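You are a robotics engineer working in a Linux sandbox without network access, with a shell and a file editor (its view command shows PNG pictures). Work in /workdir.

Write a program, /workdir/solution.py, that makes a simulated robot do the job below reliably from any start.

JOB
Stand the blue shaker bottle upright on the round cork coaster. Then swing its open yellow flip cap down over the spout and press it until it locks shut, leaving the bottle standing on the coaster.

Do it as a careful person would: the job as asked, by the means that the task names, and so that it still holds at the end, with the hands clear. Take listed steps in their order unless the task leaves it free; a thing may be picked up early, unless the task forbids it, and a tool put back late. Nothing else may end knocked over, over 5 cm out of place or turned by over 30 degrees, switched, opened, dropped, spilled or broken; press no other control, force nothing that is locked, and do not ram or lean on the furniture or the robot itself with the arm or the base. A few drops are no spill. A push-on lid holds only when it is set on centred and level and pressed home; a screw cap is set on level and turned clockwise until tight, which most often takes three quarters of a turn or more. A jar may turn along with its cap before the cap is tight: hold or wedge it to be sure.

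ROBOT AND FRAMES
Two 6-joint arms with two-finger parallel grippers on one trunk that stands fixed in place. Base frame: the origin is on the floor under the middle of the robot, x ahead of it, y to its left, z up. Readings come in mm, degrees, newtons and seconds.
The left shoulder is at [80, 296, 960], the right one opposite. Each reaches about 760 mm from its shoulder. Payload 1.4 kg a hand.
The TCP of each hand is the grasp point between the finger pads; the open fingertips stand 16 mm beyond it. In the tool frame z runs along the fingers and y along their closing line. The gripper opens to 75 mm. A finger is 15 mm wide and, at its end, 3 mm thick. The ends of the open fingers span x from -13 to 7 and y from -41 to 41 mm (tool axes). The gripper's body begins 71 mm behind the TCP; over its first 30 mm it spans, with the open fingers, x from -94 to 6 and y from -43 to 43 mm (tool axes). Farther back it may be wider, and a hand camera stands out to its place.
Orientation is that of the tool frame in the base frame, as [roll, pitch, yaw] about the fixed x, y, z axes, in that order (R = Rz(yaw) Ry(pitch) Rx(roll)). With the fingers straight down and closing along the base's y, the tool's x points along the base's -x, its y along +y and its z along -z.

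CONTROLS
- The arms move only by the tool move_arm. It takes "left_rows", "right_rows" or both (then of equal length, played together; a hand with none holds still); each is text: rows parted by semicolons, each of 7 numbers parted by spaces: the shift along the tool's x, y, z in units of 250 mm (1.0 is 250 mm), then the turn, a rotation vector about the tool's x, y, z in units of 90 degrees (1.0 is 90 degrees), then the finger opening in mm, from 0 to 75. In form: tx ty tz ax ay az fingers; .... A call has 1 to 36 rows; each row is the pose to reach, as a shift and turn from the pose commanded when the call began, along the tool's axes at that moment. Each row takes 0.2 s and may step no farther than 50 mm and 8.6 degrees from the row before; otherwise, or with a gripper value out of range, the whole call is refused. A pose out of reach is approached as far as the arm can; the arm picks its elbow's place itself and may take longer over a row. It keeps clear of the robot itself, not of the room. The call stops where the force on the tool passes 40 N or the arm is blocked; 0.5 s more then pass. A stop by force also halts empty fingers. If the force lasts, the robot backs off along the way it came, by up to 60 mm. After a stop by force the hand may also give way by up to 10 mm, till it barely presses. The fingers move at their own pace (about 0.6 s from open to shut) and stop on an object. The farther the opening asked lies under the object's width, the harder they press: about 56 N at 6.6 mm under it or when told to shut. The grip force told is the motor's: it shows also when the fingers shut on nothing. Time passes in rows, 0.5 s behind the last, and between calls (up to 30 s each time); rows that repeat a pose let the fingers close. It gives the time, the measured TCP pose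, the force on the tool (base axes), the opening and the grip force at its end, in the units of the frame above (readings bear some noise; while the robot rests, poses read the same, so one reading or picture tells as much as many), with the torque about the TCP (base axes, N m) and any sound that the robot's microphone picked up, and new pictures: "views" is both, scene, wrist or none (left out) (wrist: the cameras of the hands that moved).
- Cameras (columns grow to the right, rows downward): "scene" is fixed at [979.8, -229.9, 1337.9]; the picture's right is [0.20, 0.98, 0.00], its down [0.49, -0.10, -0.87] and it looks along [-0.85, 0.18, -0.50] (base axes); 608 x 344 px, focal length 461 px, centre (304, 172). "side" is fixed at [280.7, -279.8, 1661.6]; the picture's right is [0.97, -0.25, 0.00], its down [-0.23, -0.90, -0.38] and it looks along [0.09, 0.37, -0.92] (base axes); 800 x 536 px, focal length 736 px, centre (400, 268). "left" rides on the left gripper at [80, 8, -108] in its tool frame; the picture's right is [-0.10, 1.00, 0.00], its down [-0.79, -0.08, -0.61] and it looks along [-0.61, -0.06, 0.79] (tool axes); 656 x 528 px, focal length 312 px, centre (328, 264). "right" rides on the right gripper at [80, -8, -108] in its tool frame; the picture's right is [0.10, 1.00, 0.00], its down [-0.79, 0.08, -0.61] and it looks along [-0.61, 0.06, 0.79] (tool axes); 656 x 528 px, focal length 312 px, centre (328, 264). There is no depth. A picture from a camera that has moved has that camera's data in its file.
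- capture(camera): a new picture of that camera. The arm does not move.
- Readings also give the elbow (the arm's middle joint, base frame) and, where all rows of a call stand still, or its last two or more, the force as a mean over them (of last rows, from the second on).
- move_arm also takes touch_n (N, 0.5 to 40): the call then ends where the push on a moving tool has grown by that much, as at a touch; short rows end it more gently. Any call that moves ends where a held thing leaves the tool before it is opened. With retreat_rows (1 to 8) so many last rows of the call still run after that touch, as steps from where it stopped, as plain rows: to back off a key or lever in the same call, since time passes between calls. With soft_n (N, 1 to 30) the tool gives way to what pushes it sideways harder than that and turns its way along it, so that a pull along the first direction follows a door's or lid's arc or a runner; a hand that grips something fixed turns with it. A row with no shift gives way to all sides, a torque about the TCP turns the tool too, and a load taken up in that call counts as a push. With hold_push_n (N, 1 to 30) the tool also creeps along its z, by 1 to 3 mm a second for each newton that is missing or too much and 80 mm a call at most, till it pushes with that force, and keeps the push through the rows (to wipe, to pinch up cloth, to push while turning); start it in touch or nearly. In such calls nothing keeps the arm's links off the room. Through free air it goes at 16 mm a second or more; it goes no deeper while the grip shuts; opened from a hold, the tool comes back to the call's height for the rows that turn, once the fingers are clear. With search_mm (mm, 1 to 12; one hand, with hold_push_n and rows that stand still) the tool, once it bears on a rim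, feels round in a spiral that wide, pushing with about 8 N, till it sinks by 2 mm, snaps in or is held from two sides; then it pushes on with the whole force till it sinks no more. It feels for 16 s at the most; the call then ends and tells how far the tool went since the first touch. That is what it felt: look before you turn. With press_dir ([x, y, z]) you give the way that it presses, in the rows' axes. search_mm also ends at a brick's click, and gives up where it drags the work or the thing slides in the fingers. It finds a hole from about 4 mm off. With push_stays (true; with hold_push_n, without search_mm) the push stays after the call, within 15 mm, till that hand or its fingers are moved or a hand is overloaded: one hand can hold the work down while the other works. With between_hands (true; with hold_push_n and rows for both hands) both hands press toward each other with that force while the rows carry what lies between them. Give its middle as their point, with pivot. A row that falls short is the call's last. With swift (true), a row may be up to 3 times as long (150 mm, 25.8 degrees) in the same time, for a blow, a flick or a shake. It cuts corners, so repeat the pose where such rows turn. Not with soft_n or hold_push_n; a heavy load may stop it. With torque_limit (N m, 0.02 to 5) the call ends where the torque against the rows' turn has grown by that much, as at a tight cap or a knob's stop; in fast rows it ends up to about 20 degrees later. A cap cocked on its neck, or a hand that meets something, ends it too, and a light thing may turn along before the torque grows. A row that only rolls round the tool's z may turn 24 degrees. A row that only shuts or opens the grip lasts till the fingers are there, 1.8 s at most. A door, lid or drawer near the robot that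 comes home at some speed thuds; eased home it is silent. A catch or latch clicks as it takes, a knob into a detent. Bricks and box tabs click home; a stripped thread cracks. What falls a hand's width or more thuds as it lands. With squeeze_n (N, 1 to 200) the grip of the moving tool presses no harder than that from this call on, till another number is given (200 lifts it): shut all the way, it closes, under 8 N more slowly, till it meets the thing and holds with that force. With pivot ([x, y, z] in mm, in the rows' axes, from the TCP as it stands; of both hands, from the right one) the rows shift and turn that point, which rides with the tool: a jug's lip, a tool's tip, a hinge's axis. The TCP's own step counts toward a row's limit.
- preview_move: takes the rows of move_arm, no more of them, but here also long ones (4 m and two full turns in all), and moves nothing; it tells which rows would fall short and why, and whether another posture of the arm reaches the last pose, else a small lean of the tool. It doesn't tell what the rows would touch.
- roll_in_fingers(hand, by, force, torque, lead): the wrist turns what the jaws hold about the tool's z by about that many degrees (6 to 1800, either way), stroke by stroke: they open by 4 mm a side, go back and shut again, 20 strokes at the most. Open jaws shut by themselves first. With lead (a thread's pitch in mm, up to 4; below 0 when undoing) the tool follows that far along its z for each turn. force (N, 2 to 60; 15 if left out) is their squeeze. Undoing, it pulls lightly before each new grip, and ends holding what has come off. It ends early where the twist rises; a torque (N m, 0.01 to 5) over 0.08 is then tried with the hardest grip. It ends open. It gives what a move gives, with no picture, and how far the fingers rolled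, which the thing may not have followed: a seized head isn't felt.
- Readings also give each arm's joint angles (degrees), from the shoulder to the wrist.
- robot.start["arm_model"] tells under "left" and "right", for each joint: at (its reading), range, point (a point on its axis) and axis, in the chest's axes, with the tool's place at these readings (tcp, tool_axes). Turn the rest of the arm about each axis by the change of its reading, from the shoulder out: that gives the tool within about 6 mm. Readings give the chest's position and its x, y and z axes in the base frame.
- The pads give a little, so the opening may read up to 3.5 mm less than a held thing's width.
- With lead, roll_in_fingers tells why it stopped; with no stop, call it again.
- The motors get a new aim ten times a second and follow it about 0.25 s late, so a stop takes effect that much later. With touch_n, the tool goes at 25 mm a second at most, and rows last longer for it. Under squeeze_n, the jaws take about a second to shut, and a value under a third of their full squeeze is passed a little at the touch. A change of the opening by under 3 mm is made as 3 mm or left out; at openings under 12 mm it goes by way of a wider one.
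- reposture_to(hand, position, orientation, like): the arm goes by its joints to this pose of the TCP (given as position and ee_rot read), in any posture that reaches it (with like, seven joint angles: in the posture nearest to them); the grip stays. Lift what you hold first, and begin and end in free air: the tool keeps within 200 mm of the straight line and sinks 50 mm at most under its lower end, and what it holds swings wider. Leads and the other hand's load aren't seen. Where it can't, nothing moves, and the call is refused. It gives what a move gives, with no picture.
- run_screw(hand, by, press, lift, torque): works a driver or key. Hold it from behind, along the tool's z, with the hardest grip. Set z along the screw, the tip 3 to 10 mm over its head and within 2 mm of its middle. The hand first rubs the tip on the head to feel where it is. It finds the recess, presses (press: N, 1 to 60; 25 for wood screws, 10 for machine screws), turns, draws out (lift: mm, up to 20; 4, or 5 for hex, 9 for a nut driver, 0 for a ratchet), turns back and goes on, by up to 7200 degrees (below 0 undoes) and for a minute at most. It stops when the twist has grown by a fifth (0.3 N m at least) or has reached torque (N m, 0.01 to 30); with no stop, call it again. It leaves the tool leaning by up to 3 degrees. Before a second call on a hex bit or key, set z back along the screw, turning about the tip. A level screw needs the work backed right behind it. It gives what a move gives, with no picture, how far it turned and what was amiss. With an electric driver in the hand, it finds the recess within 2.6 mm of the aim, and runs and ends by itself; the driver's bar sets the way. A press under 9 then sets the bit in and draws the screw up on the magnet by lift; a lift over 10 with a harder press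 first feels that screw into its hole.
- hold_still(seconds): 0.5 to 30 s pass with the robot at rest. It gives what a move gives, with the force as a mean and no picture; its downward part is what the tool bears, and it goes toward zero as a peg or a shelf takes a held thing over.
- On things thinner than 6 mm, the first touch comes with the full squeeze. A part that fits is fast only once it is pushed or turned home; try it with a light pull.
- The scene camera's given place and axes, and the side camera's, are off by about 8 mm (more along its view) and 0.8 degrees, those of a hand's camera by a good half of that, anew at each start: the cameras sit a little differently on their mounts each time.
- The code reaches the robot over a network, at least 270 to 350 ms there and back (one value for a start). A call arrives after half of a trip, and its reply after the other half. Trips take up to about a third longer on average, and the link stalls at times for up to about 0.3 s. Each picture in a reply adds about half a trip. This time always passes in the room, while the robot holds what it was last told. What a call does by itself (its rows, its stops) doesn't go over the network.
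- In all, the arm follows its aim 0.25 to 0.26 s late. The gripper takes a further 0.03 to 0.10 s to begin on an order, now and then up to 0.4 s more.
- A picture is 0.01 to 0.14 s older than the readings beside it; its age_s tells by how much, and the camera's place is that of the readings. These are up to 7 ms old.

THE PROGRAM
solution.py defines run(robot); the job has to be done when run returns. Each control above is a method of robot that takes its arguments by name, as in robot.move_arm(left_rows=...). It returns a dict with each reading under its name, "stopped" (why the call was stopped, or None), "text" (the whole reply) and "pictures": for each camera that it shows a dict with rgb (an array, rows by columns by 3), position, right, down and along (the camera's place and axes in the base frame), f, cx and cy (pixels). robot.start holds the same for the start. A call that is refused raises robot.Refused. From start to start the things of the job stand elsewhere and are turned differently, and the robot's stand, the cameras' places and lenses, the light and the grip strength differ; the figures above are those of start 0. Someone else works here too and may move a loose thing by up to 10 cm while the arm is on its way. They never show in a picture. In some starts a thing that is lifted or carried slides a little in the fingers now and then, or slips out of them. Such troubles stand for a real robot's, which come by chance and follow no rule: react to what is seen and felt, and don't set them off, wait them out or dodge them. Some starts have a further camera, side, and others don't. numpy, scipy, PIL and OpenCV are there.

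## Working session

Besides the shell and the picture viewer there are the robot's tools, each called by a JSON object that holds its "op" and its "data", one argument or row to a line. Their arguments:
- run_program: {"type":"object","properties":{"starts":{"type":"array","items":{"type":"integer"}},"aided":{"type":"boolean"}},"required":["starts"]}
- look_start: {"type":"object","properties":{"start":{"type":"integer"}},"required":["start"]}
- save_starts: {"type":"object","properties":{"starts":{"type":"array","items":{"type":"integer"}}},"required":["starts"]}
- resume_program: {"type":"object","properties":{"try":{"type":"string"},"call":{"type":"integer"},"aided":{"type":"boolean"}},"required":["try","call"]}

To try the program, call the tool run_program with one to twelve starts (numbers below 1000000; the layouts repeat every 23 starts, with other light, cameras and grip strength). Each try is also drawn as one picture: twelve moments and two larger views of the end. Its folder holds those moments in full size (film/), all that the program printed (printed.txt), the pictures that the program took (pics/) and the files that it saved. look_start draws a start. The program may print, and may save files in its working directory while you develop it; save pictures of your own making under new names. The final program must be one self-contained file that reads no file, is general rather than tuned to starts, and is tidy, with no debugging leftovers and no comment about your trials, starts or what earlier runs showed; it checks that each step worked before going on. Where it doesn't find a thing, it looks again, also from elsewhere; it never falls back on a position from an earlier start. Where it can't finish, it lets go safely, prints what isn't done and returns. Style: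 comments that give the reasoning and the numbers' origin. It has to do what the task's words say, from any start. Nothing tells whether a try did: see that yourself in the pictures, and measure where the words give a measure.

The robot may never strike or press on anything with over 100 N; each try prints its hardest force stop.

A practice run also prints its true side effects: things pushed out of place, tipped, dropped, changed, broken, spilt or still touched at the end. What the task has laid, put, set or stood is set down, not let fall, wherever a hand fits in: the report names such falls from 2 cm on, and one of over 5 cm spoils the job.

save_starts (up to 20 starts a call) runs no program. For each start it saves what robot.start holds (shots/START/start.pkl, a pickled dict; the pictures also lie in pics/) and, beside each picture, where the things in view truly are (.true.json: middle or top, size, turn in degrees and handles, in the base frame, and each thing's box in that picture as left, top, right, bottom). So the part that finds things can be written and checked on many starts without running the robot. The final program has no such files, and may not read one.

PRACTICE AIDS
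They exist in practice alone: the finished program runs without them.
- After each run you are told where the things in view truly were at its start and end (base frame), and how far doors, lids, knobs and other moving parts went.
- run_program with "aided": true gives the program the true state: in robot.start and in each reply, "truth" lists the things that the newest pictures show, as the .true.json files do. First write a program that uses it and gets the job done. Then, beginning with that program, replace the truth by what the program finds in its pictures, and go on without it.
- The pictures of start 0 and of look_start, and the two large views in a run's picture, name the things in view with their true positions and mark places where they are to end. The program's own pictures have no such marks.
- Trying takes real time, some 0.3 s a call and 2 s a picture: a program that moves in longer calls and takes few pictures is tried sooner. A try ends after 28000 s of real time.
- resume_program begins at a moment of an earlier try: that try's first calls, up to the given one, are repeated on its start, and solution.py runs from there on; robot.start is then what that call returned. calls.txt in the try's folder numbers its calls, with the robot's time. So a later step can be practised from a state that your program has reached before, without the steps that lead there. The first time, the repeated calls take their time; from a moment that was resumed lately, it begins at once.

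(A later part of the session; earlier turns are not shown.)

View /workdir/dev/m.png

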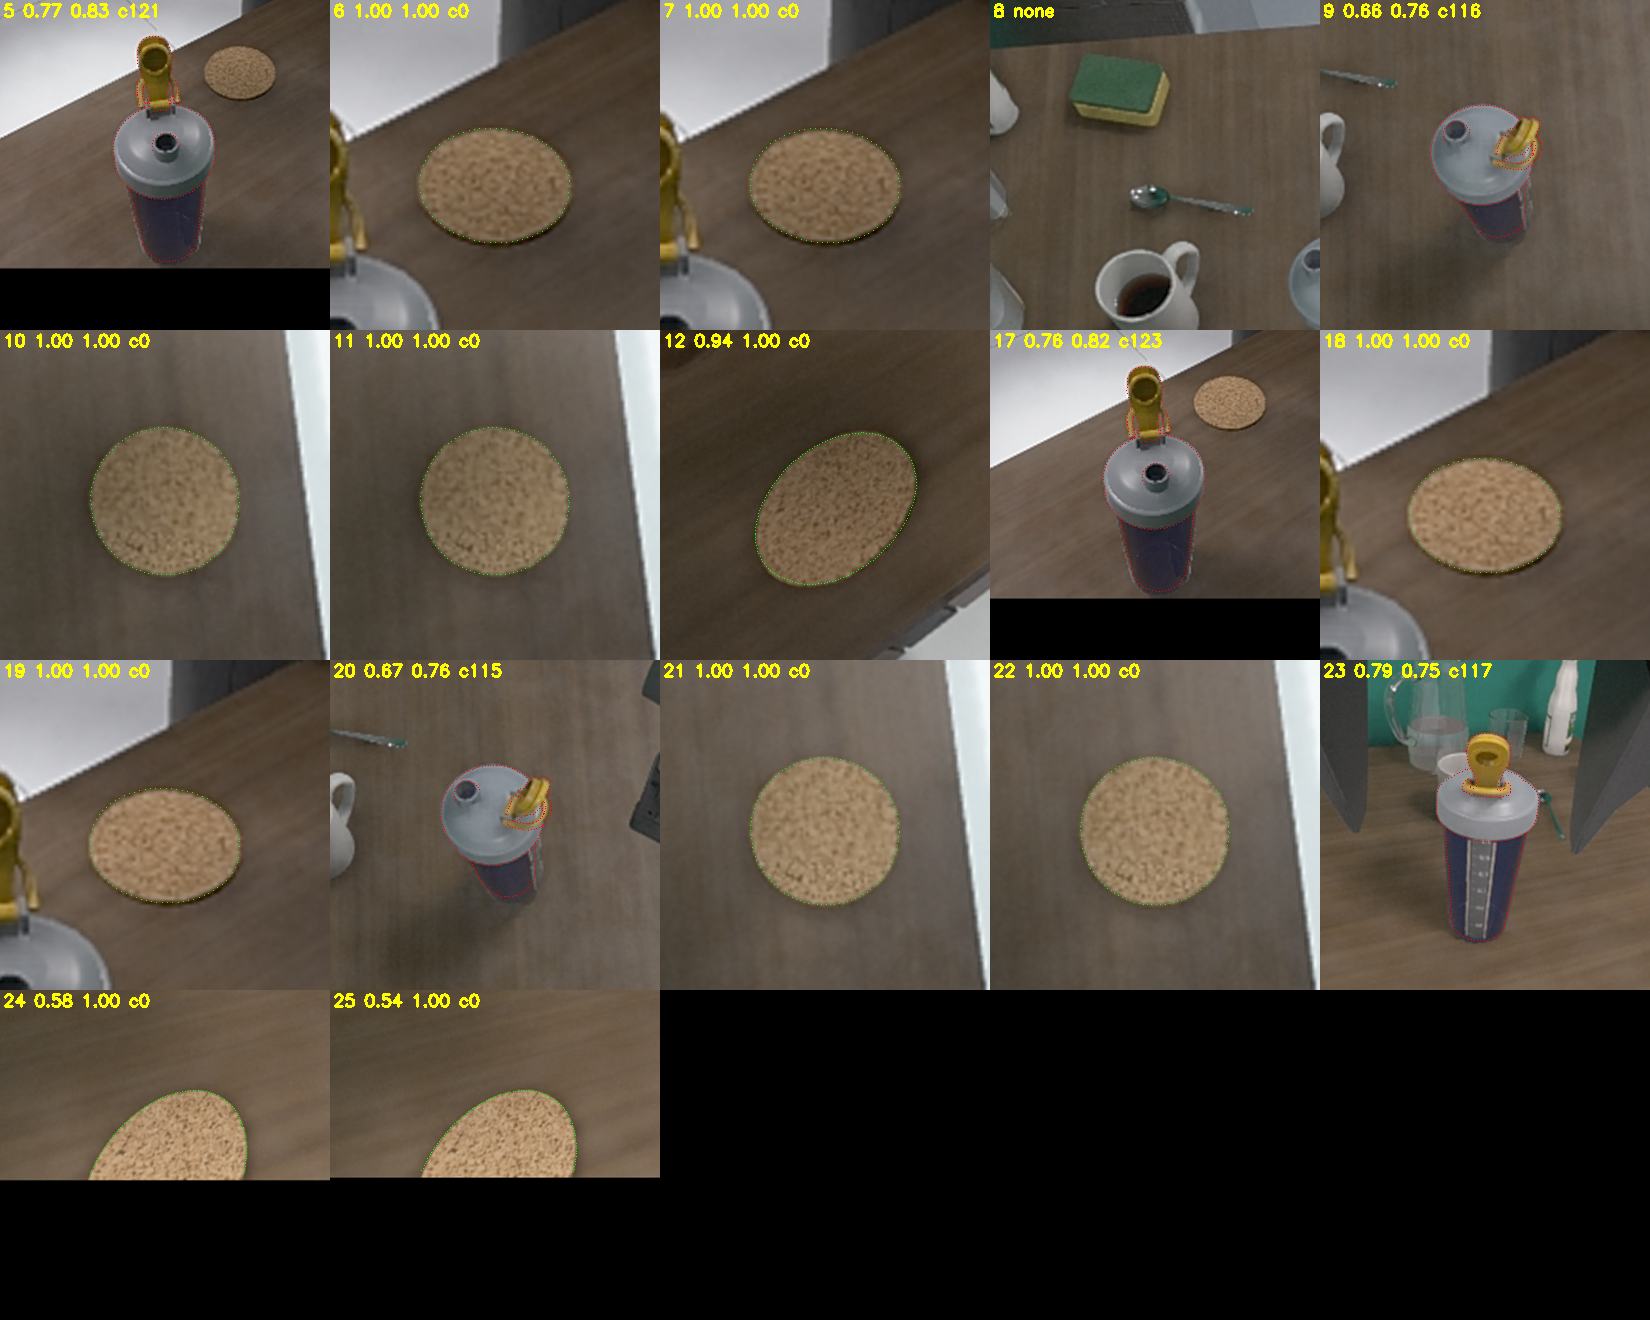

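```bash
cd /workdir/dev; ls; wc -l src/*; cat mk.sh; cat src/1_geometry.py
```

```text
base.py
cm.py
common.py
cr2.py
crops.py
data.py
debug.py
ex1.py
ex2.py
ex3.py
ex4.py
fing.py
fing2.py
lib.py
m.png
m1.png
m_scene.png
m_side.png
mk.sh
model.py
mont.py
ov.py
poses.pkl
shape.pkl
shape.py
shape2.pkl
shape2.py
showlog.py
sl.py
src
t1.py
t2.py
t3.py
t4.py
t5.py
t6.py
t7.py
t8.py
  217 src/1_geometry.py
  405 src/2_vision.py
  126 src/3_arm.py
  129 src/4_plan.py
  301 src/5_job.py
 1178 total
#!/bin/bash
cd /workdir/dev; cat "$@" > ../solution.py
"""Stand the shaker bottle on the cork coaster, then shut and lock its flip cap.

The bottle is wider than the jaws everywhere but close to its foot, where the
hand and its camera do not fit over the table, so the right hand takes it by
the spout. The left hand only lends its camera, to watch the coaster.

The arms are soft and lie some degrees from where they are read. Every fine
move is therefore made relative to a 3-D model of the bottle that is fitted to
a fresh picture of the hand's camera. Units: mm, degrees, newtons.
"""
from collections import namedtuple
from functools import lru_cache

import cv2
import numpy as np
from scipy.spatial import ConvexHull
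from scipy.spatial.transform import Rotation


class Mishap(Exception):
    """A step did not work; the text says why. The job backs off, looks and tries again."""


# ------------------------------------------------------------------ geometry

UP = np.array([0.0, 0.0, 1.0])


def turn(vector):
    """Rotation matrix of a rotation vector in degrees."""
    return Rotation.from_rotvec(vector, degrees=True).as_matrix()


def turn_of(matrix):
    return Rotation.from_matrix(matrix).as_rotvec(degrees=True)


def about_y(angle):
    c, s = np.cos(np.radians(angle)), np.sin(np.radians(angle))
    return np.array([[c, 0, s], [0, 1, 0], [-s, 0, c]])


def about_z(angle):
    c, s = np.cos(np.radians(angle)), np.sin(np.radians(angle))
    return np.array([[c, -s, 0], [s, c, 0], [0, 0, 1]])


def pose(rotation=np.eye(3), place=(0, 0, 0)):
    matrix = np.eye(4)
    matrix[:3, :3], matrix[:3, 3] = rotation, place
    return matrix


def inverse(frame):
    return pose(frame[:3, :3].T, -frame[:3, :3].T @ frame[:3, 3])


def apply(frame, points):
    return np.asarray(points, float) @ frame[:3, :3].T + frame[:3, 3]


def shifted(frame, shift):
    return pose(frame[:3, :3], frame[:3, 3] + shift)


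def between(first, last, share):
    rotation = turn(share * turn_of(last[:3, :3] @ first[:3, :3].T)) @ first[:3, :3]
    return pose(rotation, first[:3, 3] + share * (last[:3, 3] - first[:3, 3]))


def length(vector):
    return float(np.linalg.norm(vector))


def heading(vector):
    return float(np.degrees(np.arctan2(vector[1], vector[0])))


def wrap(angle):
    return (angle + 180) % 360 - 180


def lean(frame):
    """Angle between a frame's z and the vertical."""
    return float(np.degrees(np.arccos(np.clip(frame[2, 2], -1, 1))))


def upright(frame):
    return pose(about_z(heading(frame[:3, 0])), frame[:3, 3])


def hand_axes(azimuth, tilt):
    """Tool axes with level jaws: the fingers point `tilt` off straight down, toward `azimuth`."""
    return about_z(azimuth) @ about_y(-tilt) @ np.diag([-1.0, 1.0, -1.0])


class Solid:
    """A convex piece, kept both as corners and as face planes."""

    def __init__(self, *corners, colour=None, hinged=False):
        self.corners = np.vstack(corners).astype(float)
        planes = ConvexHull(self.corners).equations
        self.planes = planes[np.unique(planes.round(3), axis=0, return_index=True)[1]]
        self.colour, self.hinged = colour, hinged

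    def distance(self, points):
        """Lower bound of each point's distance; below zero inside."""
        return (points @ self.planes[:, :3].T + self.planes[:, 3]).max(axis=-1)

    def skin(self, spacing=4.0):
        """Points all over the faces."""
        shares = np.array([[a, b, 12 - a - b] for a in range(13) for b in range(13 - a)]) / 12
        points = (shares @ self.corners[ConvexHull(self.corners).simplices]).reshape(-1, 3)
        return points[np.unique((points / spacing).round(), axis=0, return_index=True)[1]]

    def crossing(self, eye, points):
        """For sight lines from eye (0) to points (1): which meet the piece, and where first."""
        slope = (points - eye) @ self.planes[:, :3].T + 1e-9
        at = -(self.planes[:, :3] @ eye + self.planes[:, 3]) / slope
        enter = np.where(slope < 0, at, -np.inf).max(axis=1)
        return enter < np.where(slope > 0, at, np.inf).min(axis=1), enter


def ring(radius, z, count=32, x=0.0):
    angles = np.arange(count) * 2 * np.pi / count
    radius *= 1 + (np.pi / count) ** 2 / 3  # so that the polygon's mean radius is the circle's
    return np.c_[x + radius * np.cos(angles), radius * np.sin(angles), np.full(count, z)]


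def box(xs, ys, zs):
    return np.array([[x, y, z] for x in xs for y in ys for z in zs], float)


def rod(start, end, radius):
    ball = np.vstack([ring(0.9 * radius, 0.55 * radius, 6), ring(0.9 * radius, -0.55 * radius, 6),
                      box([0], [0], [-radius, radius])])
    return np.vstack([ball + start, ball + end])


# -------------------------------------------------------- the things' shapes
# Sizes are measured from close pictures of the things. Bottle frame: origin in
# the middle of the foot, z up, x from the hinge toward the spout. Cap frame:
# origin on the hinge, with the bottle's axes when the cap is shut.

LID_MIDDLE = np.array([0.0, 0.0, 170.0])
SPOUT_X, SPOUT_RADIUS, SPOUT_TOP = 21.2, 12.1, 197.3
DOME_AT_SPOUT = 187.2           # height of the lid beside the spout
HINGE = np.array([-25.1, 0.0, 196.0])
CAP_BACK = 8.1                  # the cap's outer face, from the hinge
CAP_OPEN = 120.0                # where an open cap usually stands; it is measured anew
BOTTLE_TOP = 266.0              # with the cap straight up
COASTER_RADIUS, COASTER_HEIGHT = 50.0, 6.0
TABLE_GUESS = 705.0             # only seeds the searches; heights used for moves are measured


def bottle_pieces():
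    def lathed(*profile):
        return [ring(radius, z) for radius, z in profile]

    barrel = ring(4.5, 0.0, 10)[:, [0, 2, 1]]
    # The carry loop lies back from the hinge, rising by 14 degrees.
    half = [(2.0, 16.9), (17.6, 17.8), (25.1, 16.0), (31.1, 11.0), (34.3, 4.0)]
    loop = [HINGE + about_y(14.4) @ [-out, side, 0]
            for out, side in half + [(out, -side) for out, side in half[::-1]]]
    return [
        Solid(*lathed((27, 0), (31, 4), (41.2, 152)), colour="blue"),
        Solid(*lathed((47.7, 150.3), (48.5, 151.3), (48.5, 170.4), (47.3, 172.2)), colour="grey"),
        Solid(*lathed((44.9, 172.6), (41, 177.4), (35, 182.7), (27, 185.6), (17, 188.2), (6, 188.8)),
              colour="grey"),
        Solid(ring(SPOUT_RADIUS, 180, 20, SPOUT_X), ring(SPOUT_RADIUS, SPOUT_TOP, 20, SPOUT_X),
              colour="grey"),
        *[Solid(HINGE + box([-6.2, 6.2], [side * 11.2, side * 13.7], [-11, 4.7]), colour="grey")
          for side in (-1, 1)],
        # The cap: head, collar, neck and hinge barrel.
        Solid(ring(17.2, 2.2, 20, 46.1), ring(16.5, CAP_BACK, 20, 46.1), ring(16.2, 2.8, 16, 52.5),
              ring(15.7, CAP_BACK, 16, 52.5), box([12.4], [-9.4, 9.4], [2.6, CAP_BACK]),
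              colour="yellow", hinged=True),
        Solid(ring(14.8, -4.3, 20, 46.1), ring(15.1, 4, 20, 46.1), colour="yellow", hinged=True),
        Solid(box([-3, 14.4], [-9.4, 9.4], [2.6, CAP_BACK]), colour="yellow", hinged=True),
        Solid(barrel + [0, 9.4, 0], barrel - [0, 9.4, 0], colour="yellow", hinged=True),
        *[Solid(rod(a, b, 2.7), colour="yellow") for a, b in zip(loop, loop[1:])],
    ]


BOTTLE = bottle_pieces()
SPOUT = BOTTLE[3]
COASTER = Solid(ring(COASTER_RADIUS, 0, 48), ring(COASTER_RADIUS, COASTER_HEIGHT, 48), colour="cork")


def cap_frame(angle):
    return pose(about_y(-angle), HINGE)


# The hand, in the tool frame. A finger's outline as its camera sees it runs down the
# far edge of the pad, over the tip and up the outer flank; y counts from the pad.
FINGER_OUTLINE = np.array([[-49.9, 2.4, -35], [-24.9, 0.6, -5], [-5.2, 0, 16], [6, 0, 16],
                           [6, 2.9, 16], [6, 7.5, -10.2], [6, 20.2, -41.5]])
FINGER_TIP = np.array([6.0, 0.0, 16.0])  # the corner that is lowest when the hand is tilted
PALM = Solid(box([-94, 6], [-55, 55], [-101, -71]))
CAMERA_BODY = Solid(box([55, 105], [-35, 35], [-135, -88]))


@lru_cache(maxsize=None)
def finger_pieces(opening):
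    tip = np.vstack([FINGER_OUTLINE[1:6], [[-5.2, 2.9, 16], [-28, 4, -10], [6, 0, -10]]])
    root = np.vstack([tip[tip[:, 2] < 0], [FINGER_OUTLINE[6], [-94, 0, -71], [-94, 8, -71],
                                           [6, 0, -71], [6, 21, -71]]])
    return [Solid((piece + [0, opening / 2, 0]) * [1, side, 1])
            for side in (-1, 1) for piece in (tip, root)]


def camera_mount(hand):
    """The hand camera's nominal pose in the tool frame (columns: right, down, along)."""
    side = 1 if hand == "right" else -1
    axes = np.array([[0.097 * side, 0.995, 0], [-0.787, 0.077 * side, -0.612],
                     [-0.609, 0.059 * side, 0.791]]).T
    return pose(Rotation.from_matrix(axes).as_matrix(), [80, -8 * side, -108])
```

```bash
cd /workdir/dev; cat src/2_vision.py
```

```text
# -------------------------------------------------------------------- vision

# A thing found in a picture: its pose in the base frame as that camera has it, the cap's
# angle, the share of its outline that lies on edges and the share of its colours that agree.
Sighting = namedtuple("Sighting", "frame cap edges colours")


def ramp(value, low, high):
    return np.clip((value - low) / (high - low), 0, 1)


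def sample(image, pixels):
    pixels = pixels.astype(np.float32)
    return cv2.remap(image, pixels[..., 0], pixels[..., 1], cv2.INTER_LINEAR,
                     borderMode=cv2.BORDER_REPLICATE)


class View:
    """A picture with its camera's pose and, for each colour, how well each pixel matches it."""

    def __init__(self, picture):
        axes = np.array([picture["right"], picture["down"], picture["along"]], float).T
        self.frame = pose(Rotation.from_matrix(axes).as_matrix(), picture["position"])
        self.focal, self.centre = picture["f"], np.array([picture["cx"], picture["cy"]], float)
        rgb = picture["rgb"].astype(np.float32)
        self.size = np.array(rgb.shape[1::-1])
        # The root evens out the contrast of edges between bright and dim parts.
        self.image = 16 * np.sqrt(cv2.GaussianBlur(rgb, (0, 0), 0.7) + 4)
        self.hidden = np.zeros(rgb.shape[:2], np.uint8)

        # Colours go by contrasts between channels, which brightness does not change.
        r, g, b = cv2.GaussianBlur(rgb, (0, 0), 0.9).transpose(2, 0, 1) + 4
        red_green, green_blue, red_blue = (r - g) / (r + g), (g - b) / (g + b), (r - b) / (r + b)
        yellow = ramp(green_blue, 0.22, 0.34) * ramp(red_green, 0.0, 0.04) * ramp(-red_green, -0.3, -0.24)
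        blue = ramp(-green_blue, 0.05, 0.14) * ramp(-red_blue, 0.0, 0.1)
        grey = (ramp(-red_blue, -0.09, -0.03) * ramp(red_green, -0.16, -0.09) * (1 - blue))
        self.match = {"yellow": yellow, "blue": blue, "grey": grey}
        # Cork has nearly the wood's hue but is lighter and warmer: that shows in red less blue.
        self.warmth = np.log(np.maximum(r - b, 0) + 8) * (1 - 0.3 * yellow)
        self.cork_hue = ramp(red_green, 0.02, 0.06) * ramp(-red_green, -0.27, -0.21) * (1 - yellow)

    @property
    def eye(self):
        return self.frame[:3, 3]

    def depth(self, points):
        return (np.asarray(points, float) - self.eye) @ self.frame[:3, 2]

    def project(self, points):
        local = apply(inverse(self.frame), points)
        return self.centre + self.focal * local[..., :2] / np.maximum(local[..., 2:], 1)

    def ray(self, pixel):
        """Sight line through a pixel, scaled to unit depth."""
        return self.frame[:3, :3] @ np.r_[(pixel - self.centre) / self.focal, 1]

    def free(self, pixels):
        """Which pixels are in the picture and not behind the camera's own hand."""
        inside = ((pixels > 3) & (pixels < self.size - 4)).all(axis=-1)
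        column, row = np.moveaxis(np.clip(pixels, 0, self.size - 1).astype(int), -1, 0)
        return inside & (self.hidden[row, column] == 0)

    def mask_hand(self, tool, opening):
        for piece in finger_pieces(round(opening)) + [PALM]:
            hull = cv2.convexHull(self.project(apply(tool, piece.corners)).astype(np.int32))
            cv2.fillConvexPoly(self.hidden, hull, 1)
        self.hidden = cv2.dilate(self.hidden, np.ones((7, 7), np.uint8))

    def edges_near(self, pixels, normals, spread, colours=None):
        """Along each normal, the offset of the likeliest edge and a weight from 0 to 1.

        An edge counts more if it is strong, near (spread, in pixels) and has the
        expected colour on its inner side only.
        """
        steps = np.arange(-np.ceil(2.5 * spread) - 2, np.ceil(2.5 * spread) + 2.1, 0.5)
        line = pixels[:, None] + steps[None, :, None] * normals[:, None]
        along = normals[:, None, ::-1] * [1, -1]
        profile = sum(sample(self.image, line + k * along) for k in (-1, 0, 1)) / 3
        strength = np.linalg.norm(profile[:, 5:-3] - profile[:, 3:-5], axis=2)
        steps = steps[4:-4]
        weight = strength / (strength + 8) * np.exp(-0.5 * (steps / spread) ** 2)
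        weight[:, 1:-1] *= (strength[:, 1:-1] >= strength[:, 2:]) & (strength[:, 1:-1] > strength[:, :-2])
        weight[:, [0, -1]] = 0
        for colour in set(colours) if colours is not None else ():
            rows = colours == colour
            if colour == "cork":
                warmth = sample(self.warmth, line[rows])
                weight[rows] *= ramp(warmth[:, :-8] - warmth[:, 8:], 0.1, 0.4)
                continue
            match = sample(self.match[colour], line[rows])
            inner, step = match[:, :-8], ramp(match[:, :-8] - match[:, 8:], 0, 0.6)
            # The grey lid often stands before other grey things.
            weight[rows] *= (0.1 + 0.55 * inner + 0.35 * step) if colour == "grey" else 0.2 + 0.8 * step
        rows, best = np.arange(len(pixels)), weight.argmax(axis=1).clip(1, len(steps) - 2)
        before, peak, after = (strength[rows, best + k] for k in (-1, 0, 1))
        offset = steps[best] + 0.25 * np.clip((before - after) / (before - 2 * peak + after - 1e-6), -1, 1)
        return offset, weight[rows, best]


def placed(pieces, frame, cap):
    hinged = frame @ cap_frame(cap)
    return [(piece, hinged if piece.hinged else frame) for piece in pieces]


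def outline(view, solids, in_front=()):
    """The visible outline of placed solids: points, their pixels, outward normals and pieces."""
    drawn = [view.project(apply(frame, piece.corners)) for piece, frame in solids]
    spacing = np.clip(np.ptp(np.vstack(drawn), axis=0).max() / 70, 1.5, 3.5)
    points, normals, owners = [], [], []
    for index, ((piece, frame), pixels) in enumerate(zip(solids, drawn)):
        first = cv2.convexHull(pixels.astype(np.float32), returnPoints=False)[:, 0]
        second = np.roll(first, -1)
        side = pixels[second] - pixels[first]
        sizes = np.linalg.norm(side, axis=1) + 1e-9
        ends = np.cumsum(sizes)
        run = np.arange(0, ends[-1], max(spacing, ends[-1] / 400))
        k = np.searchsorted(ends, run)
        share = ((ends[k] - run) / sizes[k])[:, None]
        points.append(apply(frame, piece.corners[first[k]] * share + piece.corners[second[k]] * (1 - share)))
        normals.append(side[k, ::-1] * [1, -1] / sizes[k, None])
        owners.append(np.full(len(k), index))
    points, normals, owners = np.vstack(points), np.vstack(normals), np.concatenate(owners)
    pixels = view.project(points)
    colours = np.array([piece.colour for piece, _ in solids])[owners]
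    # Seams between pieces of one colour do not show, except for the spout's shading.
    shaded = np.array([piece is SPOUT for piece, _ in solids])[owners]
    seen = view.free(pixels)
    for index, (piece, frame) in enumerate(list(solids) + list(in_front)):
        extent = view.project(apply(frame, piece.corners))
        rows = np.flatnonzero(seen & (owners != index) & (pixels >= extent.min(axis=0)).all(axis=1)
                              & (pixels <= extent.max(axis=0)).all(axis=1))
        back = inverse(frame)
        meets, enter = piece.crossing(apply(back, view.eye), apply(back, points[rows]))
        seen[rows] = ~(meets & ((enter < 1.003) | ((colours[rows] == piece.colour) & ~shaded[rows])))
    return points[seen], pixels[seen], normals[seen], owners[seen]


def robust_step(slopes, offset, weight, spread, pull, sigmas):
    """One Gauss-Newton step toward the edges, held by a prior; far edges count little."""
    # Neighbouring outline points share their errors, so each is trusted to some pixels only.
    weight = weight / (1 + (offset / spread) ** 2) / max(spread, 1.0) ** 2
    prior = 1 / np.square(sigmas)
    return np.linalg.solve(slopes.T @ (slopes * weight[:, None]) + np.diag(prior),
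                           slopes.T @ (weight * offset) + prior * pull)


def normal_slopes(view, points, pixels, normals, motions):
    """Pixels that each outline point moves along its normal under each small motion."""
    return np.stack([((view.project(points + 0.01 * motion) - pixels) * normals).sum(axis=1) * 100
                     for motion in motions], axis=1)


def paint(view, frame, cap, corner, scale, shape):
    """Masks of the bottle's colours in a window of the picture, drawn from back to front."""
    solids = placed(BOTTLE, frame, cap)
    corners = [apply(at, piece.corners) for piece, at in solids]
    order = [0, 1, 2] + sorted(range(3, len(solids)), key=lambda k: -view.depth(corners[k].mean(axis=0)))
    names = ["blue", "grey", "yellow"]
    labels = np.zeros(shape, np.uint8)
    for k in order:
        pixels = ((view.project(corners[k]) - corner) * scale * 16).clip(-1e6, 1e6).astype(np.int32)
        cv2.fillConvexPoly(labels, cv2.convexHull(pixels), names.index(solids[k][0].colour) + 1, shift=4)
    return {name: labels == k + 1 for k, name in enumerate(names)}


def colour_gains(view, frame):
    """How much a pixel of each colour tells.

    The small cap carries the yaw, so it counts most; grey is common and counts little.
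    Seen from above, the clear blue body takes on the table's colour and tells nothing.
    """
    sight = apply(frame, LID_MIDDLE) - view.eye
    return {"yellow": 4.0, "grey": 0.7, "blue": ramp(length(sight[:2]) / length(sight), 0.5, 0.85)}


def colour_agreement(view, frame, cap):
    """The share of the model's colours that the picture bears out; the yellow must be there."""
    masks, gains = paint(view, frame, cap, np.zeros(2), 1, view.hidden.shape), colour_gains(view, frame)
    matches = {colour: view.match[colour][mask & (view.hidden == 0)] for colour, mask in masks.items()}
    overall = (sum(gains[colour] * match.sum() for colour, match in matches.items())
               / (1 + sum(gains[colour] * match.size for colour, match in matches.items())))
    return float(min(overall, 1.3 * matches["yellow"].mean()) if matches["yellow"].size > 30 else 0)


def fit_bottle(view, frame, cap, spread, expected, tilt_sigma=4.0, yaw_sigma=None, cap_sigma=6.0):
    """Fit the bottle's pose and the cap's angle to the edges near a first guess.

    The sigmas say how far its tilt and yaw may be from the expected pose's (None: any
    yaw), and its cap from the angle given.
    """
    first_cap = cap
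    sigmas = np.array([tilt_sigma, tilt_sigma, yaw_sigma or 15, 30, 30, 30, cap_sigma])
    edges = 0.0
    for spread in np.r_[np.geomspace(spread, 1.0, 9), 1.0, 1.0]:
        solids = placed(BOTTLE, frame, cap)
        points, pixels, normals, owners = outline(view, solids)
        if len(points) < 40:
            return Sighting(frame, cap, 0.0, 0.0)
        colours = np.array([piece.colour for piece in BOTTLE])[owners]
        hinged = np.array([piece.hinged for piece in BOTTLE])[owners]
        offset, weight = view.edges_near(pixels, normals, spread, colours)
        middle = apply(frame, LID_MIDDLE)
        tolerance = max(1.0, 0.6 * view.focal / view.depth(middle))  # a pixel, or the model's 0.6 mm
        edges = float(np.mean((np.abs(offset) < tolerance) & (weight > 0.12)))
        motions = [np.cross(np.radians(e), points - middle) for e in np.eye(3)] + list(np.eye(3))
        motions.append(np.cross(np.radians(-frame[:3, 1]), points - apply(frame, HINGE)) * hinged[:, None])
        pull = np.r_[np.degrees(np.cross(frame[:3, 2], expected[:3, 2]))[:2],
                     wrap(heading(expected[:3, 0]) - heading(frame[:3, 0])) if yaw_sigma else 0,
                     0, 0, 0, first_cap - cap]
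        step = robust_step(normal_slopes(view, points, pixels, normals, motions),
                           offset, weight, spread, pull, sigmas)
        rotation = turn(step[:3])
        frame = pose(rotation, middle - rotation @ middle + step[3:6]) @ frame
        cap += step[6]
    return Sighting(frame, cap, edges, colour_agreement(view, frame, cap))


def colour_search(view, frame, cap, reach, yaws, zooms):
    """Slide coloured outlines of the bottle over the picture, up to `reach` mm from a guess.

    Returns (score, pose) for each yaw offset, best first.
    """
    middle = apply(frame, LID_MIDDLE)
    depth = view.depth(middle)
    if depth < 60:
        return []
    per_mm = view.focal / depth
    scale = min(1.0, 0.4 / per_mm)  # the lid is then about 40 px wide
    half, slide = int(185 * per_mm * scale), int(reach * per_mm * scale) + 1
    corner = view.project(middle) - half / scale
    warp = np.c_[np.eye(2) * scale, slide - corner * scale]
    side = 2 * (half + slide)
    # A pixel counts for or against a colour; hidden pixels count for nothing.
    evidence = {}
    for colour, gain in colour_gains(view, frame).items():
        votes = gain * (view.match[colour] - (0.5 if colour == "grey" else 0.35)) * (view.hidden == 0)
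        votes = cv2.GaussianBlur(votes.astype(np.float32), (0, 0), 0.4 / scale)
        evidence[colour] = cv2.warpAffine(votes, warp, (side, side))
    results = []
    for yaw in yaws:
        options = []
        for zoom in zooms:
            centre = view.eye + (middle - view.eye) / zoom
            rotation = frame[:3, :3] @ about_z(yaw)
            masks = paint(view, pose(rotation, centre - rotation @ LID_MIDDLE), cap, corner, scale,
                          (2 * half, 2 * half))
            score = sum(cv2.matchTemplate(evidence[colour], mask.astype(np.float32), cv2.TM_CCORR)
                        for colour, mask in masks.items())
            _, best, _, at = cv2.minMaxLoc(score)
            pixel = view.project(middle) + (np.array(at) - slide) / scale
            centre = view.eye + view.ray(pixel) * depth / zoom
            options.append((best, pose(rotation, centre - rotation @ LID_MIDDLE)))
        results.append(max(options, key=lambda option: option[0]))
    return sorted(results, key=lambda result: -result[0])


def merit(sighting):
    return sighting.edges + 0.5 * sighting.colours


def trusted(sighting):
    return sighting is not None and sighting.edges > 0.55 and sighting.colours > 0.5


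def find_bottle(view, guess, cap, reach, **priors):
    """The bottle within `reach` mm of a guess of its pose, or None."""
    any_yaw = not priors.get("yaw_sigma")
    yaws = np.arange(0, 360, 20) if any_yaw else (-15, 0, 15)
    depth = max(view.depth(apply(guess, LID_MIDDLE)), 60)
    zooms = np.exp(np.linspace(-1, 1, 7 if reach > 0.25 * depth else 3) * min(reach / depth, 0.45))
    spread = np.clip(4 * view.focal / depth, 2.0, 6.0)
    fits = []
    for _, frame in colour_search(view, guess, cap, reach, yaws, zooms)[:4 if any_yaw else 2]:
        # Once more from the new place, where the perspective is right.
        closer = colour_search(view, frame, cap, 12, [0], (0.96, 1, 1.04))
        fits += [fit_bottle(view, frame, cap, spread, guess, **priors) for _, frame in closer]
    if not any_yaw:
        fits.append(fit_bottle(view, guess, cap, spread, guess, **priors))
    best = max(fits, key=merit, default=None)
    if best is not None:
        best = max(best, fit_bottle(view, best.frame, best.cap, spread, guess, **priors), key=merit)
    return best if trusted(best) else None


def in_work_area(place):
    """Roughly what the arms can reach, in front of the robot."""
    return 150 < place[0] < 900 and abs(place[1]) < 550


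def spot_bottle(view, table, cap):
    """The bottle anywhere on the table, starting from the yellow patches in the picture."""
    patches = ((view.match["yellow"] > 0.5) & (view.hidden == 0)).astype(np.uint8)
    _, _, stats, centres = cv2.connectedComponentsWithStats(cv2.dilate(patches, np.ones((3, 3), np.uint8)))
    found = []
    for k in 1 + np.argsort(-stats[1:, cv2.CC_STAT_AREA])[:5]:
        ray = view.ray(centres[k])
        depth = (table + apply(cap_frame(cap), [30, 0, 0])[2] - view.eye[2]) / ray[2]
        if ray[2] > -0.3 * length(ray):
            # A flat sight line tells no distance, but the patch's size (about 38 mm square) does.
            depth = 38 * view.focal / np.sqrt(stats[k, cv2.CC_STAT_AREA])
        place = view.eye + ray * depth
        size = np.sqrt(stats[k, cv2.CC_STAT_AREA]) * depth / view.focal
        if depth > 0 and in_work_area(place) and 15 < size < 80:
            sighting = find_bottle(view, pose(place=[*place[:2], table]), cap, 90, tilt_sigma=2)
            if sighting and abs(sighting.frame[2, 3] - table) < 70:
                found.append(sighting)
    return max(found, key=merit, default=None)


def fit_coaster(view, frame, spread=3.0, depth_sigma=30.0, in_front=()):
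    """Fit the coaster's place to the edges near a guess; its tilt stays as given.

    depth_sigma says how far it may leave the plane of the guess.
    """
    first, edges = frame, 0.0
    for spread in np.r_[np.geomspace(spread, 1.0, 6), 1.0]:
        points, pixels, normals, _ = outline(view, [(COASTER, frame)], in_front)
        if len(points) < 20:
            return Sighting(frame, 0.0, 0.0, 0.0)
        offset, weight = view.edges_near(pixels, normals, spread, np.full(len(points), "cork"))
        on_edge = (np.abs(offset) < 1.3) & (weight > 0.12)
        # Counted by directions, so that a short arc or a straight edge cannot pass for a disc.
        sectors = (np.arctan2(*apply(inverse(frame), points[on_edge])[:, :2].T) * 12 / np.pi) // 1
        edges = len(set(sectors)) / 24 * np.sqrt(on_edge.mean())
        pull = [0, 0, apply(inverse(frame), first[:3, 3])[2]]
        step = robust_step(normal_slopes(view, points, pixels, normals, frame[:3, :3].T),
                           offset, weight, spread, pull, [30, 30, depth_sigma])
        frame = frame @ pose(place=step)
    inner = view.project(apply(frame, apply(inverse(frame), points[on_edge]) * [0.85, 0.85, 1]))
    return Sighting(frame, 0.0, edges, float(sample(view.cork_hue, inner[None]).mean()) if len(inner) else 0.0)


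def find_coaster(view, guess, reach, depth_sigma=30.0, in_front=(), least=0.5):
    """The coaster within `reach` mm of a guess, in the guess's plane, or None.

    The picture is first redrawn as seen from above, where the coaster is a warm disc.
    """
    cell, margin = 2.5, COASTER_RADIUS + 20
    axis = np.arange(-reach - margin, reach + margin, cell)
    grid = apply(guess, np.dstack([*np.meshgrid(axis, axis), np.full((len(axis),) * 2, COASTER_HEIGHT)]))
    pixels = view.project(grid)
    usable = (view.free(pixels) & (view.depth(grid) > 50)).astype(np.float32)
    warmth = cv2.GaussianBlur(sample(view.warmth, pixels), (0, 0), 1)
    hue = sample(view.cork_hue, pixels) * usable
    score = np.zeros_like(warmth)
    for direction in ring(1 / cell, 0, 24)[:, :2]:
        def moved(image, radius):
            return cv2.warpAffine(image, np.c_[np.eye(2), -direction * radius], image.shape)
        inner, outer = COASTER_RADIUS - 9, COASTER_RADIUS + 11
        score += (ramp(moved(warmth, inner) - moved(warmth, outer), 0.15, 0.5)
                  * moved(hue, inner) * moved(usable, outer)) / 24
    score = cv2.GaussianBlur(score, (0, 0), 1.5)
    fits = []
    for _ in range(3):
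        _, best, _, (column, row) = cv2.minMaxLoc(score)
        if best < 0.25:
            break
        cv2.circle(score, (column, row), int(30 / cell), 0, -1)
        frame = guess @ pose(place=[axis[column], axis[row], 0])
        spread = np.clip(6 * view.focal / view.depth(frame[:3, 3]), 2, 6)
        fit = fit_coaster(view, frame, spread, depth_sigma, in_front)
        if fit.edges > least and fit.colours > 0.6 and in_work_area(fit.frame[:3, 3]):
            fits.append(fit)
    return max(fits, key=merit, default=None)


def finger_edges(opening):
    """Points and tangents along both fingers' outlines, in the tool frame."""
    points, tangents = [], []
    for side in (-1, 1):
        corners = (FINGER_OUTLINE + [0, opening / 2, 0]) * [1, side, 1]
        for a, b, count in zip(corners, corners[1:], (14, 14, 5, 3, 14, 16)):
            points.append(a + (b - a) * ((np.arange(count) + 0.5) / count)[:, None])
            tangents.append(np.tile((b - a) / length(b - a), (count, 1)))
    return np.vstack(points), np.vstack(tangents)


def fit_fingers(view, nominal, opening):
    """The tool's true pose by its fingers' outline, and the share of that outline on edges."""
    outline_points, tangents = finger_edges(opening)

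    def drawn(tool):
        pixels = view.project(apply(tool, outline_points))
        normals = (view.project(apply(tool, outline_points + tangents)) - pixels)[:, ::-1] * [1, -1]
        return pixels, normals / np.linalg.norm(normals, axis=1, keepdims=True)

    # The camera's mount is off by up to 15 mm, most along its view: first try a grid of
    # shifts for the one that lays the outline across the strongest contrast.
    across, deep = np.arange(-14, 14.1, 1.0), np.arange(-22, 22.1, 2.0)
    shifts = np.array([[x, y, z] for z in deep for y in across for x in across]) @ view.frame[:3, :3].T
    pixels, normals = view.project(apply(nominal, outline_points) + shifts[:, None]), drawn(nominal)[1]
    contrast = np.linalg.norm(sample(view.image, pixels + 2 * normals)
                              - sample(view.image, pixels - 2 * normals), axis=2)
    error = np.r_[0, 0, 0, shifts[(contrast / (contrast + 15)).sum(axis=1).argmax()] @ nominal[:3, :3]]
    for spread in (3, 2, 2, 1.5, 1.5, 1, 1, 1):
        tool = nominal @ pose(turn(error[:3]), error[3:])
        points, axes = apply(tool, outline_points), tool[:3, :3].T
        pixels, normals = drawn(tool)
        offset, weight = view.edges_near(pixels, normals, spread)
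        motions = [np.cross(np.radians(axis), points - tool[:3, 3]) for axis in axes] + list(axes)
        error = error + robust_step(normal_slopes(view, points, pixels, normals, motions),
                                    offset, weight, spread, -error, [1, 1, 1, 8, 8, 8])
    return tool, float(np.mean((np.abs(offset) < 1) & (weight > 0.15)))
```

```bash
cd /workdir/dev; cat src/3_arm.py src/4_plan.py
```

```text
# ---------------------------------------------------------------------- arms

class Arm:
    """One arm: its reach, its moves and its hand's camera."""

    def __init__(self, robot, hand):
        self.robot, self.hand, self.reply = robot, hand, robot.start
        self.opening = 75.0
        self.mount = camera_mount(hand)  # camera in the tool frame; calibrate() refines it
        self.calibration = 0.0

        # The six joints are a turntable, three parallel pitch joints, and a side
        # and a roll joint whose axes meet in the wrist.
        start = robot.start
        model, chest = start["arm_model"][hand], pose(np.array(start["chest axes"]).T, start["chest position"])
        points, axes = apply(chest, model["point"]), np.array(model["axis"]) @ chest[:3, :3].T
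        wrist = points[6] + axes[6] * ((points[5] - points[6]) @ axes[6])
        tool = chest @ pose(np.array(model["tool_axes"]).T, model["tcp"])
        outward = np.cross(axes[1], UP)
        links = np.diff([points[1], points[3], points[4], wrist], axis=0)
        slopes = np.degrees(np.arctan2(links[:, 2], links @ outward))
        self.base = np.r_[points[0][:2], points[1][2]]
        self.shoulder_out = (points[1] - points[0]) @ outward
        self.wrist = apply(inverse(tool), wrist)
        self.links = np.linalg.norm(links, axis=1)
        self.pitch_zero = np.array(model["at"])[[1, 3, 4]] + np.diff(np.r_[0, slopes])
        self.limits = np.array(model["range"])[[1, 3, 4, 5, 6]]

    def margin(self, target):
        """Degrees that the tightest joint has to spare at a pose; below zero if out of reach."""
        wrist = apply(target, self.wrist) - self.base
        outward = np.r_[wrist[:2], 0] / length(wrist[:2])
        sideways, fingers = np.cross(UP, outward), target[:3, 2]
        last = np.arctan2(fingers[2], fingers @ outward)
        out = wrist @ outward - self.shoulder_out - self.links[2] * np.cos(last)
        up = wrist[2] - self.links[2] * np.sin(last)
        upper, fore = self.links[:2]
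        span = np.hypot(out, up)
        if span > upper + fore - 1:
            return upper + fore - span - 25
        bend = np.arccos(np.clip((span ** 2 - upper ** 2 - fore ** 2) / (2 * upper * fore), -1, 1))
        first = np.arctan2(up, out) + np.arctan2(fore * np.sin(bend), upper + fore * np.cos(bend))
        pitches = wrap(self.pitch_zero - np.diff(np.degrees([0, first, first - bend, last])))
        side_axis = np.cross(sideways, outward * np.cos(last) + UP * np.sin(last))
        joints = np.r_[pitches, 90 + np.degrees(np.arcsin(np.clip(fingers @ sideways, -1, 1))),
                       np.degrees(np.arctan2(side_axis @ target[:3, 1], side_axis @ target[:3, 0]))]
        spare = np.minimum(joints - self.limits[:, 0], self.limits[:, 1] - joints)
        spare[3] -= 20  # the wrist is singular at both ends of the side joint's range,
        return float(min(spare.min(), np.degrees(bend) - 20))  # and the arm when stretched

    def bearing(self, place):
        return heading(place - self.base)

    @property
    def tool(self):
        angles = self.reply[self.hand + "_ee_rot"]
        return pose(Rotation.from_euler("xyz", angles, degrees=True).as_matrix(),
                    self.reply[self.hand + "_position"])

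    @property
    def width(self):
        return self.reply[self.hand + "_gripper_width"]

    @property
    def force(self):
        return np.array(self.reply[self.hand + "_wrist_force"])

    def move(self, *waypoints, opening=None, step=30.0, swing=7.0, **options):
        """Go through the waypoints in rows of at most `step` mm and `swing` degrees.

        Rows count from the pose last commanded, so they shift the command by just what
        the tool still has to go. Returns why the move was stopped, or None.
        """
        if opening is not None:
            self.opening = opening
        poses, last = [], self.tool
        for target in waypoints:
            count = int(np.ceil(max(length(target[:3, 3] - last[:3, 3]) / step, 1,
                                    length(turn_of(last[:3, :3].T @ target[:3, :3])) / swing)))
            poses += [between(last, target, k / count) for k in range(1, count + 1)]
            last = target
        poses.append(last)  # a row at rest, since the arm trails its aim
        origin = self.tool
        for first in range(0, len(poses), 36):
            rows = [inverse(origin) @ target for target in poses[first:first + 36]]
            origin = origin @ rows[-1]
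            text = ";".join(" ".join(f"{number:.5f}" for number in
                                     (*row[:3, 3] / 250, *turn_of(row[:3, :3]) / 90, self.opening))
                            for row in rows)
            self.reply = self.robot.move_arm(**{self.hand + "_rows": text}, **options)
            if self.reply["stopped"]:
                break
        return self.reply["stopped"]

    def settle(self, target, within=1.5, tries=5):
        """Friction leaves the tool up to 15 mm off; ask again for the rest until it is there."""
        for _ in range(tries):
            error = inverse(target) @ self.tool
            if length(error[:3, 3]) < within and length(turn_of(error[:3, :3])) < 1.0:
                break
            if self.move(target, step=6.0, swing=2.0):
                return self.reply["stopped"]
        return None

    def set_fingers(self, opening, **options):
        return self.move(*[self.tool] * 4, opening=opening, **options)

    def picture(self):
        return self.robot.capture(camera=self.hand)["pictures"][self.hand]

    def calibrate(self, view):
        """Keep the best measurement so far of where the camera sits relative to the fingers."""
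        tool, quality = fit_fingers(view, view.frame @ inverse(camera_mount(self.hand)), self.width)
        if quality > max(self.calibration, 0.75):
            self.mount, self.calibration = inverse(tool) @ view.frame, quality

    def look(self, calibrate=False):
        """A new picture, posed so that the fingers in it lie where the tool is read to be."""
        view = View(self.picture())
        if calibrate:
            self.calibrate(view)
        view.frame = self.tool @ self.mount
        view.mask_hand(self.tool, self.width)
        return view


# ------------------------------------------------------------------ planning
# Hand poses here are in the bottle's frame. An azimuth of 0 points the fingers
# from the hinge toward the spout.

APPROACH_OPENING = 40.0   # 8 mm of room on each side of the spout
CARRY_HEIGHT = 22.0       # clears the coaster despite the arm's sag, yet a slip falls only a little
LOOK_BACK = 130.0         # from this far behind the spout the camera sees nearly all of the bottle
PRESS_AT = 44.0           # distance from the hinge: over the spout, and inside the foot's rim
AMPLE_MARGIN = 20.0       # degrees of joint travel; more to spare is no better

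FITTINGS = [(piece.skin(), piece.hinged) for piece in BOTTLE[4:]]  # hinge, cap and loop


def fitting_points(cap):
    return np.vstack([apply(cap_frame(cap), points) if hinged else points for points, hinged in FITTINGS])


def clearance(tool, opening, points):
    local = apply(inverse(tool), points)
    return min(piece.distance(local).min() for piece in finger_pieces(opening) + [PALM, CAMERA_BODY])


def tip_at(point, azimuth, tilt):
    axes = hand_axes(azimuth, tilt)
    return pose(axes, point - axes @ FINGER_TIP)


def backed(tool, distance):
    return tool @ pose(place=[0, 0, -distance])


def grip_pose(azimuth, tilt):
    """The fingertips rest on the lid on both sides of the spout.

    The spout is only 9 mm high, so the tips' lowest corner goes close to its middle,
    on the side that leaves the flatter edge of the pad across it.
    """
    past = np.interp(tilt, [30, 55], [-1.5, 3.0])
    return tip_at([SPOUT_X, 0, DOME_AT_SPOUT] + past * about_z(azimuth)[:, 0], azimuth, tilt)


def look_pose(azimuth, tilt, back=LOOK_BACK):
    """Behind the bottle and with the fingertips over its top, even if it has been moved."""
    return tip_at(UP * (BOTTLE_TOP + 15) - back * about_z(azimuth)[:, 0], azimuth, tilt)


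def swing_path(azimuth, tilt, cap):
    """The shut fingertips come down behind the open cap and follow its back round the hinge."""
    arc = [apply(cap_frame(angle), [np.interp(angle, [30, 90], [PRESS_AT, 52]), 0, CAP_BACK])
           for angle in np.linspace(cap + 15, 12, int(abs(cap) / 8) + 2)]
    behind = arc[0] + 25 * cap_frame(min(cap, 90))[:3, 2]
    above = np.r_[behind[:2], BOTTLE_TOP + 15]
    return [tip_at(point, azimuth, tilt) for point in [above, behind] + arc]


def ease(arm, frame, poses):
    """The least joint margin over poses given in a frame."""
    return min(AMPLE_MARGIN, *(arm.margin(frame @ tool) for tool in poses))


def plan_swing(arm, bottle, cap):
    """(score, azimuth, tilt) of the best way to swing the cap down.

    A slanted hand from behind pushes square on the cap. A steep one or one from the
    front meets it at so flat an angle that friction could jam it and tip the bottle.
    """
    options = []
    for azimuth in range(-105, 106, 15):
        if abs(wrap(heading(bottle[:3, 0]) + azimuth - arm.bearing(bottle[:3, 3]))) > 80:
            continue
        for tilt in (40, 50, 60, 70):
            path = swing_path(azimuth, tilt, cap)
            score = ease(arm, bottle, [path[0], path[1], path[len(path) // 2], path[-1]])
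            options.append((score - max(abs(azimuth) - 45, 0) / 6 - abs(tilt - 50) / 10, azimuth, tilt))
    return max(options, default=(-99, 0, 50))


def plan_carry(arm, bottle, cap, coaster):
    """(azimuth, tilt) of the grip and the bottle's yaw on the coaster.

    The hand has to pass the open cap, reach both places, and leave the bottle turned so
    that it can get behind the cap afterward.
    """
    fittings = fitting_points(cap)
    stands = {yaw: pose(about_z(yaw), coaster + UP * COASTER_HEIGHT) for yaw in range(0, 360, 15)}
    swings = {yaw: plan_swing(arm, stand, cap)[0] for yaw, stand in stands.items()}
    options = []
    for azimuth in range(50, 311, 10):  # from straight behind, the cap would hide the spout
        for tilt in (35, 45, 55, 65, 75):
            grip = grip_pose(azimuth, tilt)
            poses = [grip, shifted(grip, UP * CARRY_HEIGHT), backed(grip, 70)]
            pick = ease(arm, bottle, poses)
            if pick < 2:
                continue
            room = min(clearance(backed(grip, back), APPROACH_OPENING, fittings) for back in (0, 20, 45, 70))
            if room < 3:
                continue
            for yaw, stand in stands.items():
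                if swings[yaw] > 0:
                    scores = [pick, 1.5 * min(room, 14), ease(arm, stand, poses), swings[yaw]]
                    turned = abs(wrap(yaw - heading(bottle[:3, 0])))
                    options.append((min(scores) + 0.2 * sum(scores) - abs(tilt - 55) / 10 - turned / 60,
                                    min(scores), azimuth, tilt, yaw))
    options = [option for option in options if option[1] > 2]
    if not options:
        raise Mishap("the arm cannot reach both the bottle and the coaster")
    return max(options)[2:]


def press_pose(azimuth, tilt, cap):
    return tip_at(apply(cap_frame(cap), [PRESS_AT, 0, CAP_BACK]), azimuth, tilt)


def plan_press(arm, bottle):
    """(azimuth, tilt) for the press: as steep as the reach allows, since the wrist is soft."""
    azimuth = arm.bearing(bottle[:3, 3]) - heading(bottle[:3, 0])
    for tilt in range(10, 70, 5):
        contact = press_pose(azimuth, tilt, 0)
        if ease(arm, bottle, [shifted(contact, UP * 45), shifted(contact, -UP * 20)]) > 10:
            return azimuth, tilt
    raise Mishap("the cap is out of reach")


def overlook_pose(arm, place):
    """Clear of a bottle at `place`, with all of it and the coaster under it in the picture (base frame)."""
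    back = np.clip(length((place - arm.base)[:2]) - 330, LOOK_BACK, 230)
    return shifted(look_pose(arm.bearing(place), 25, back), place)
```

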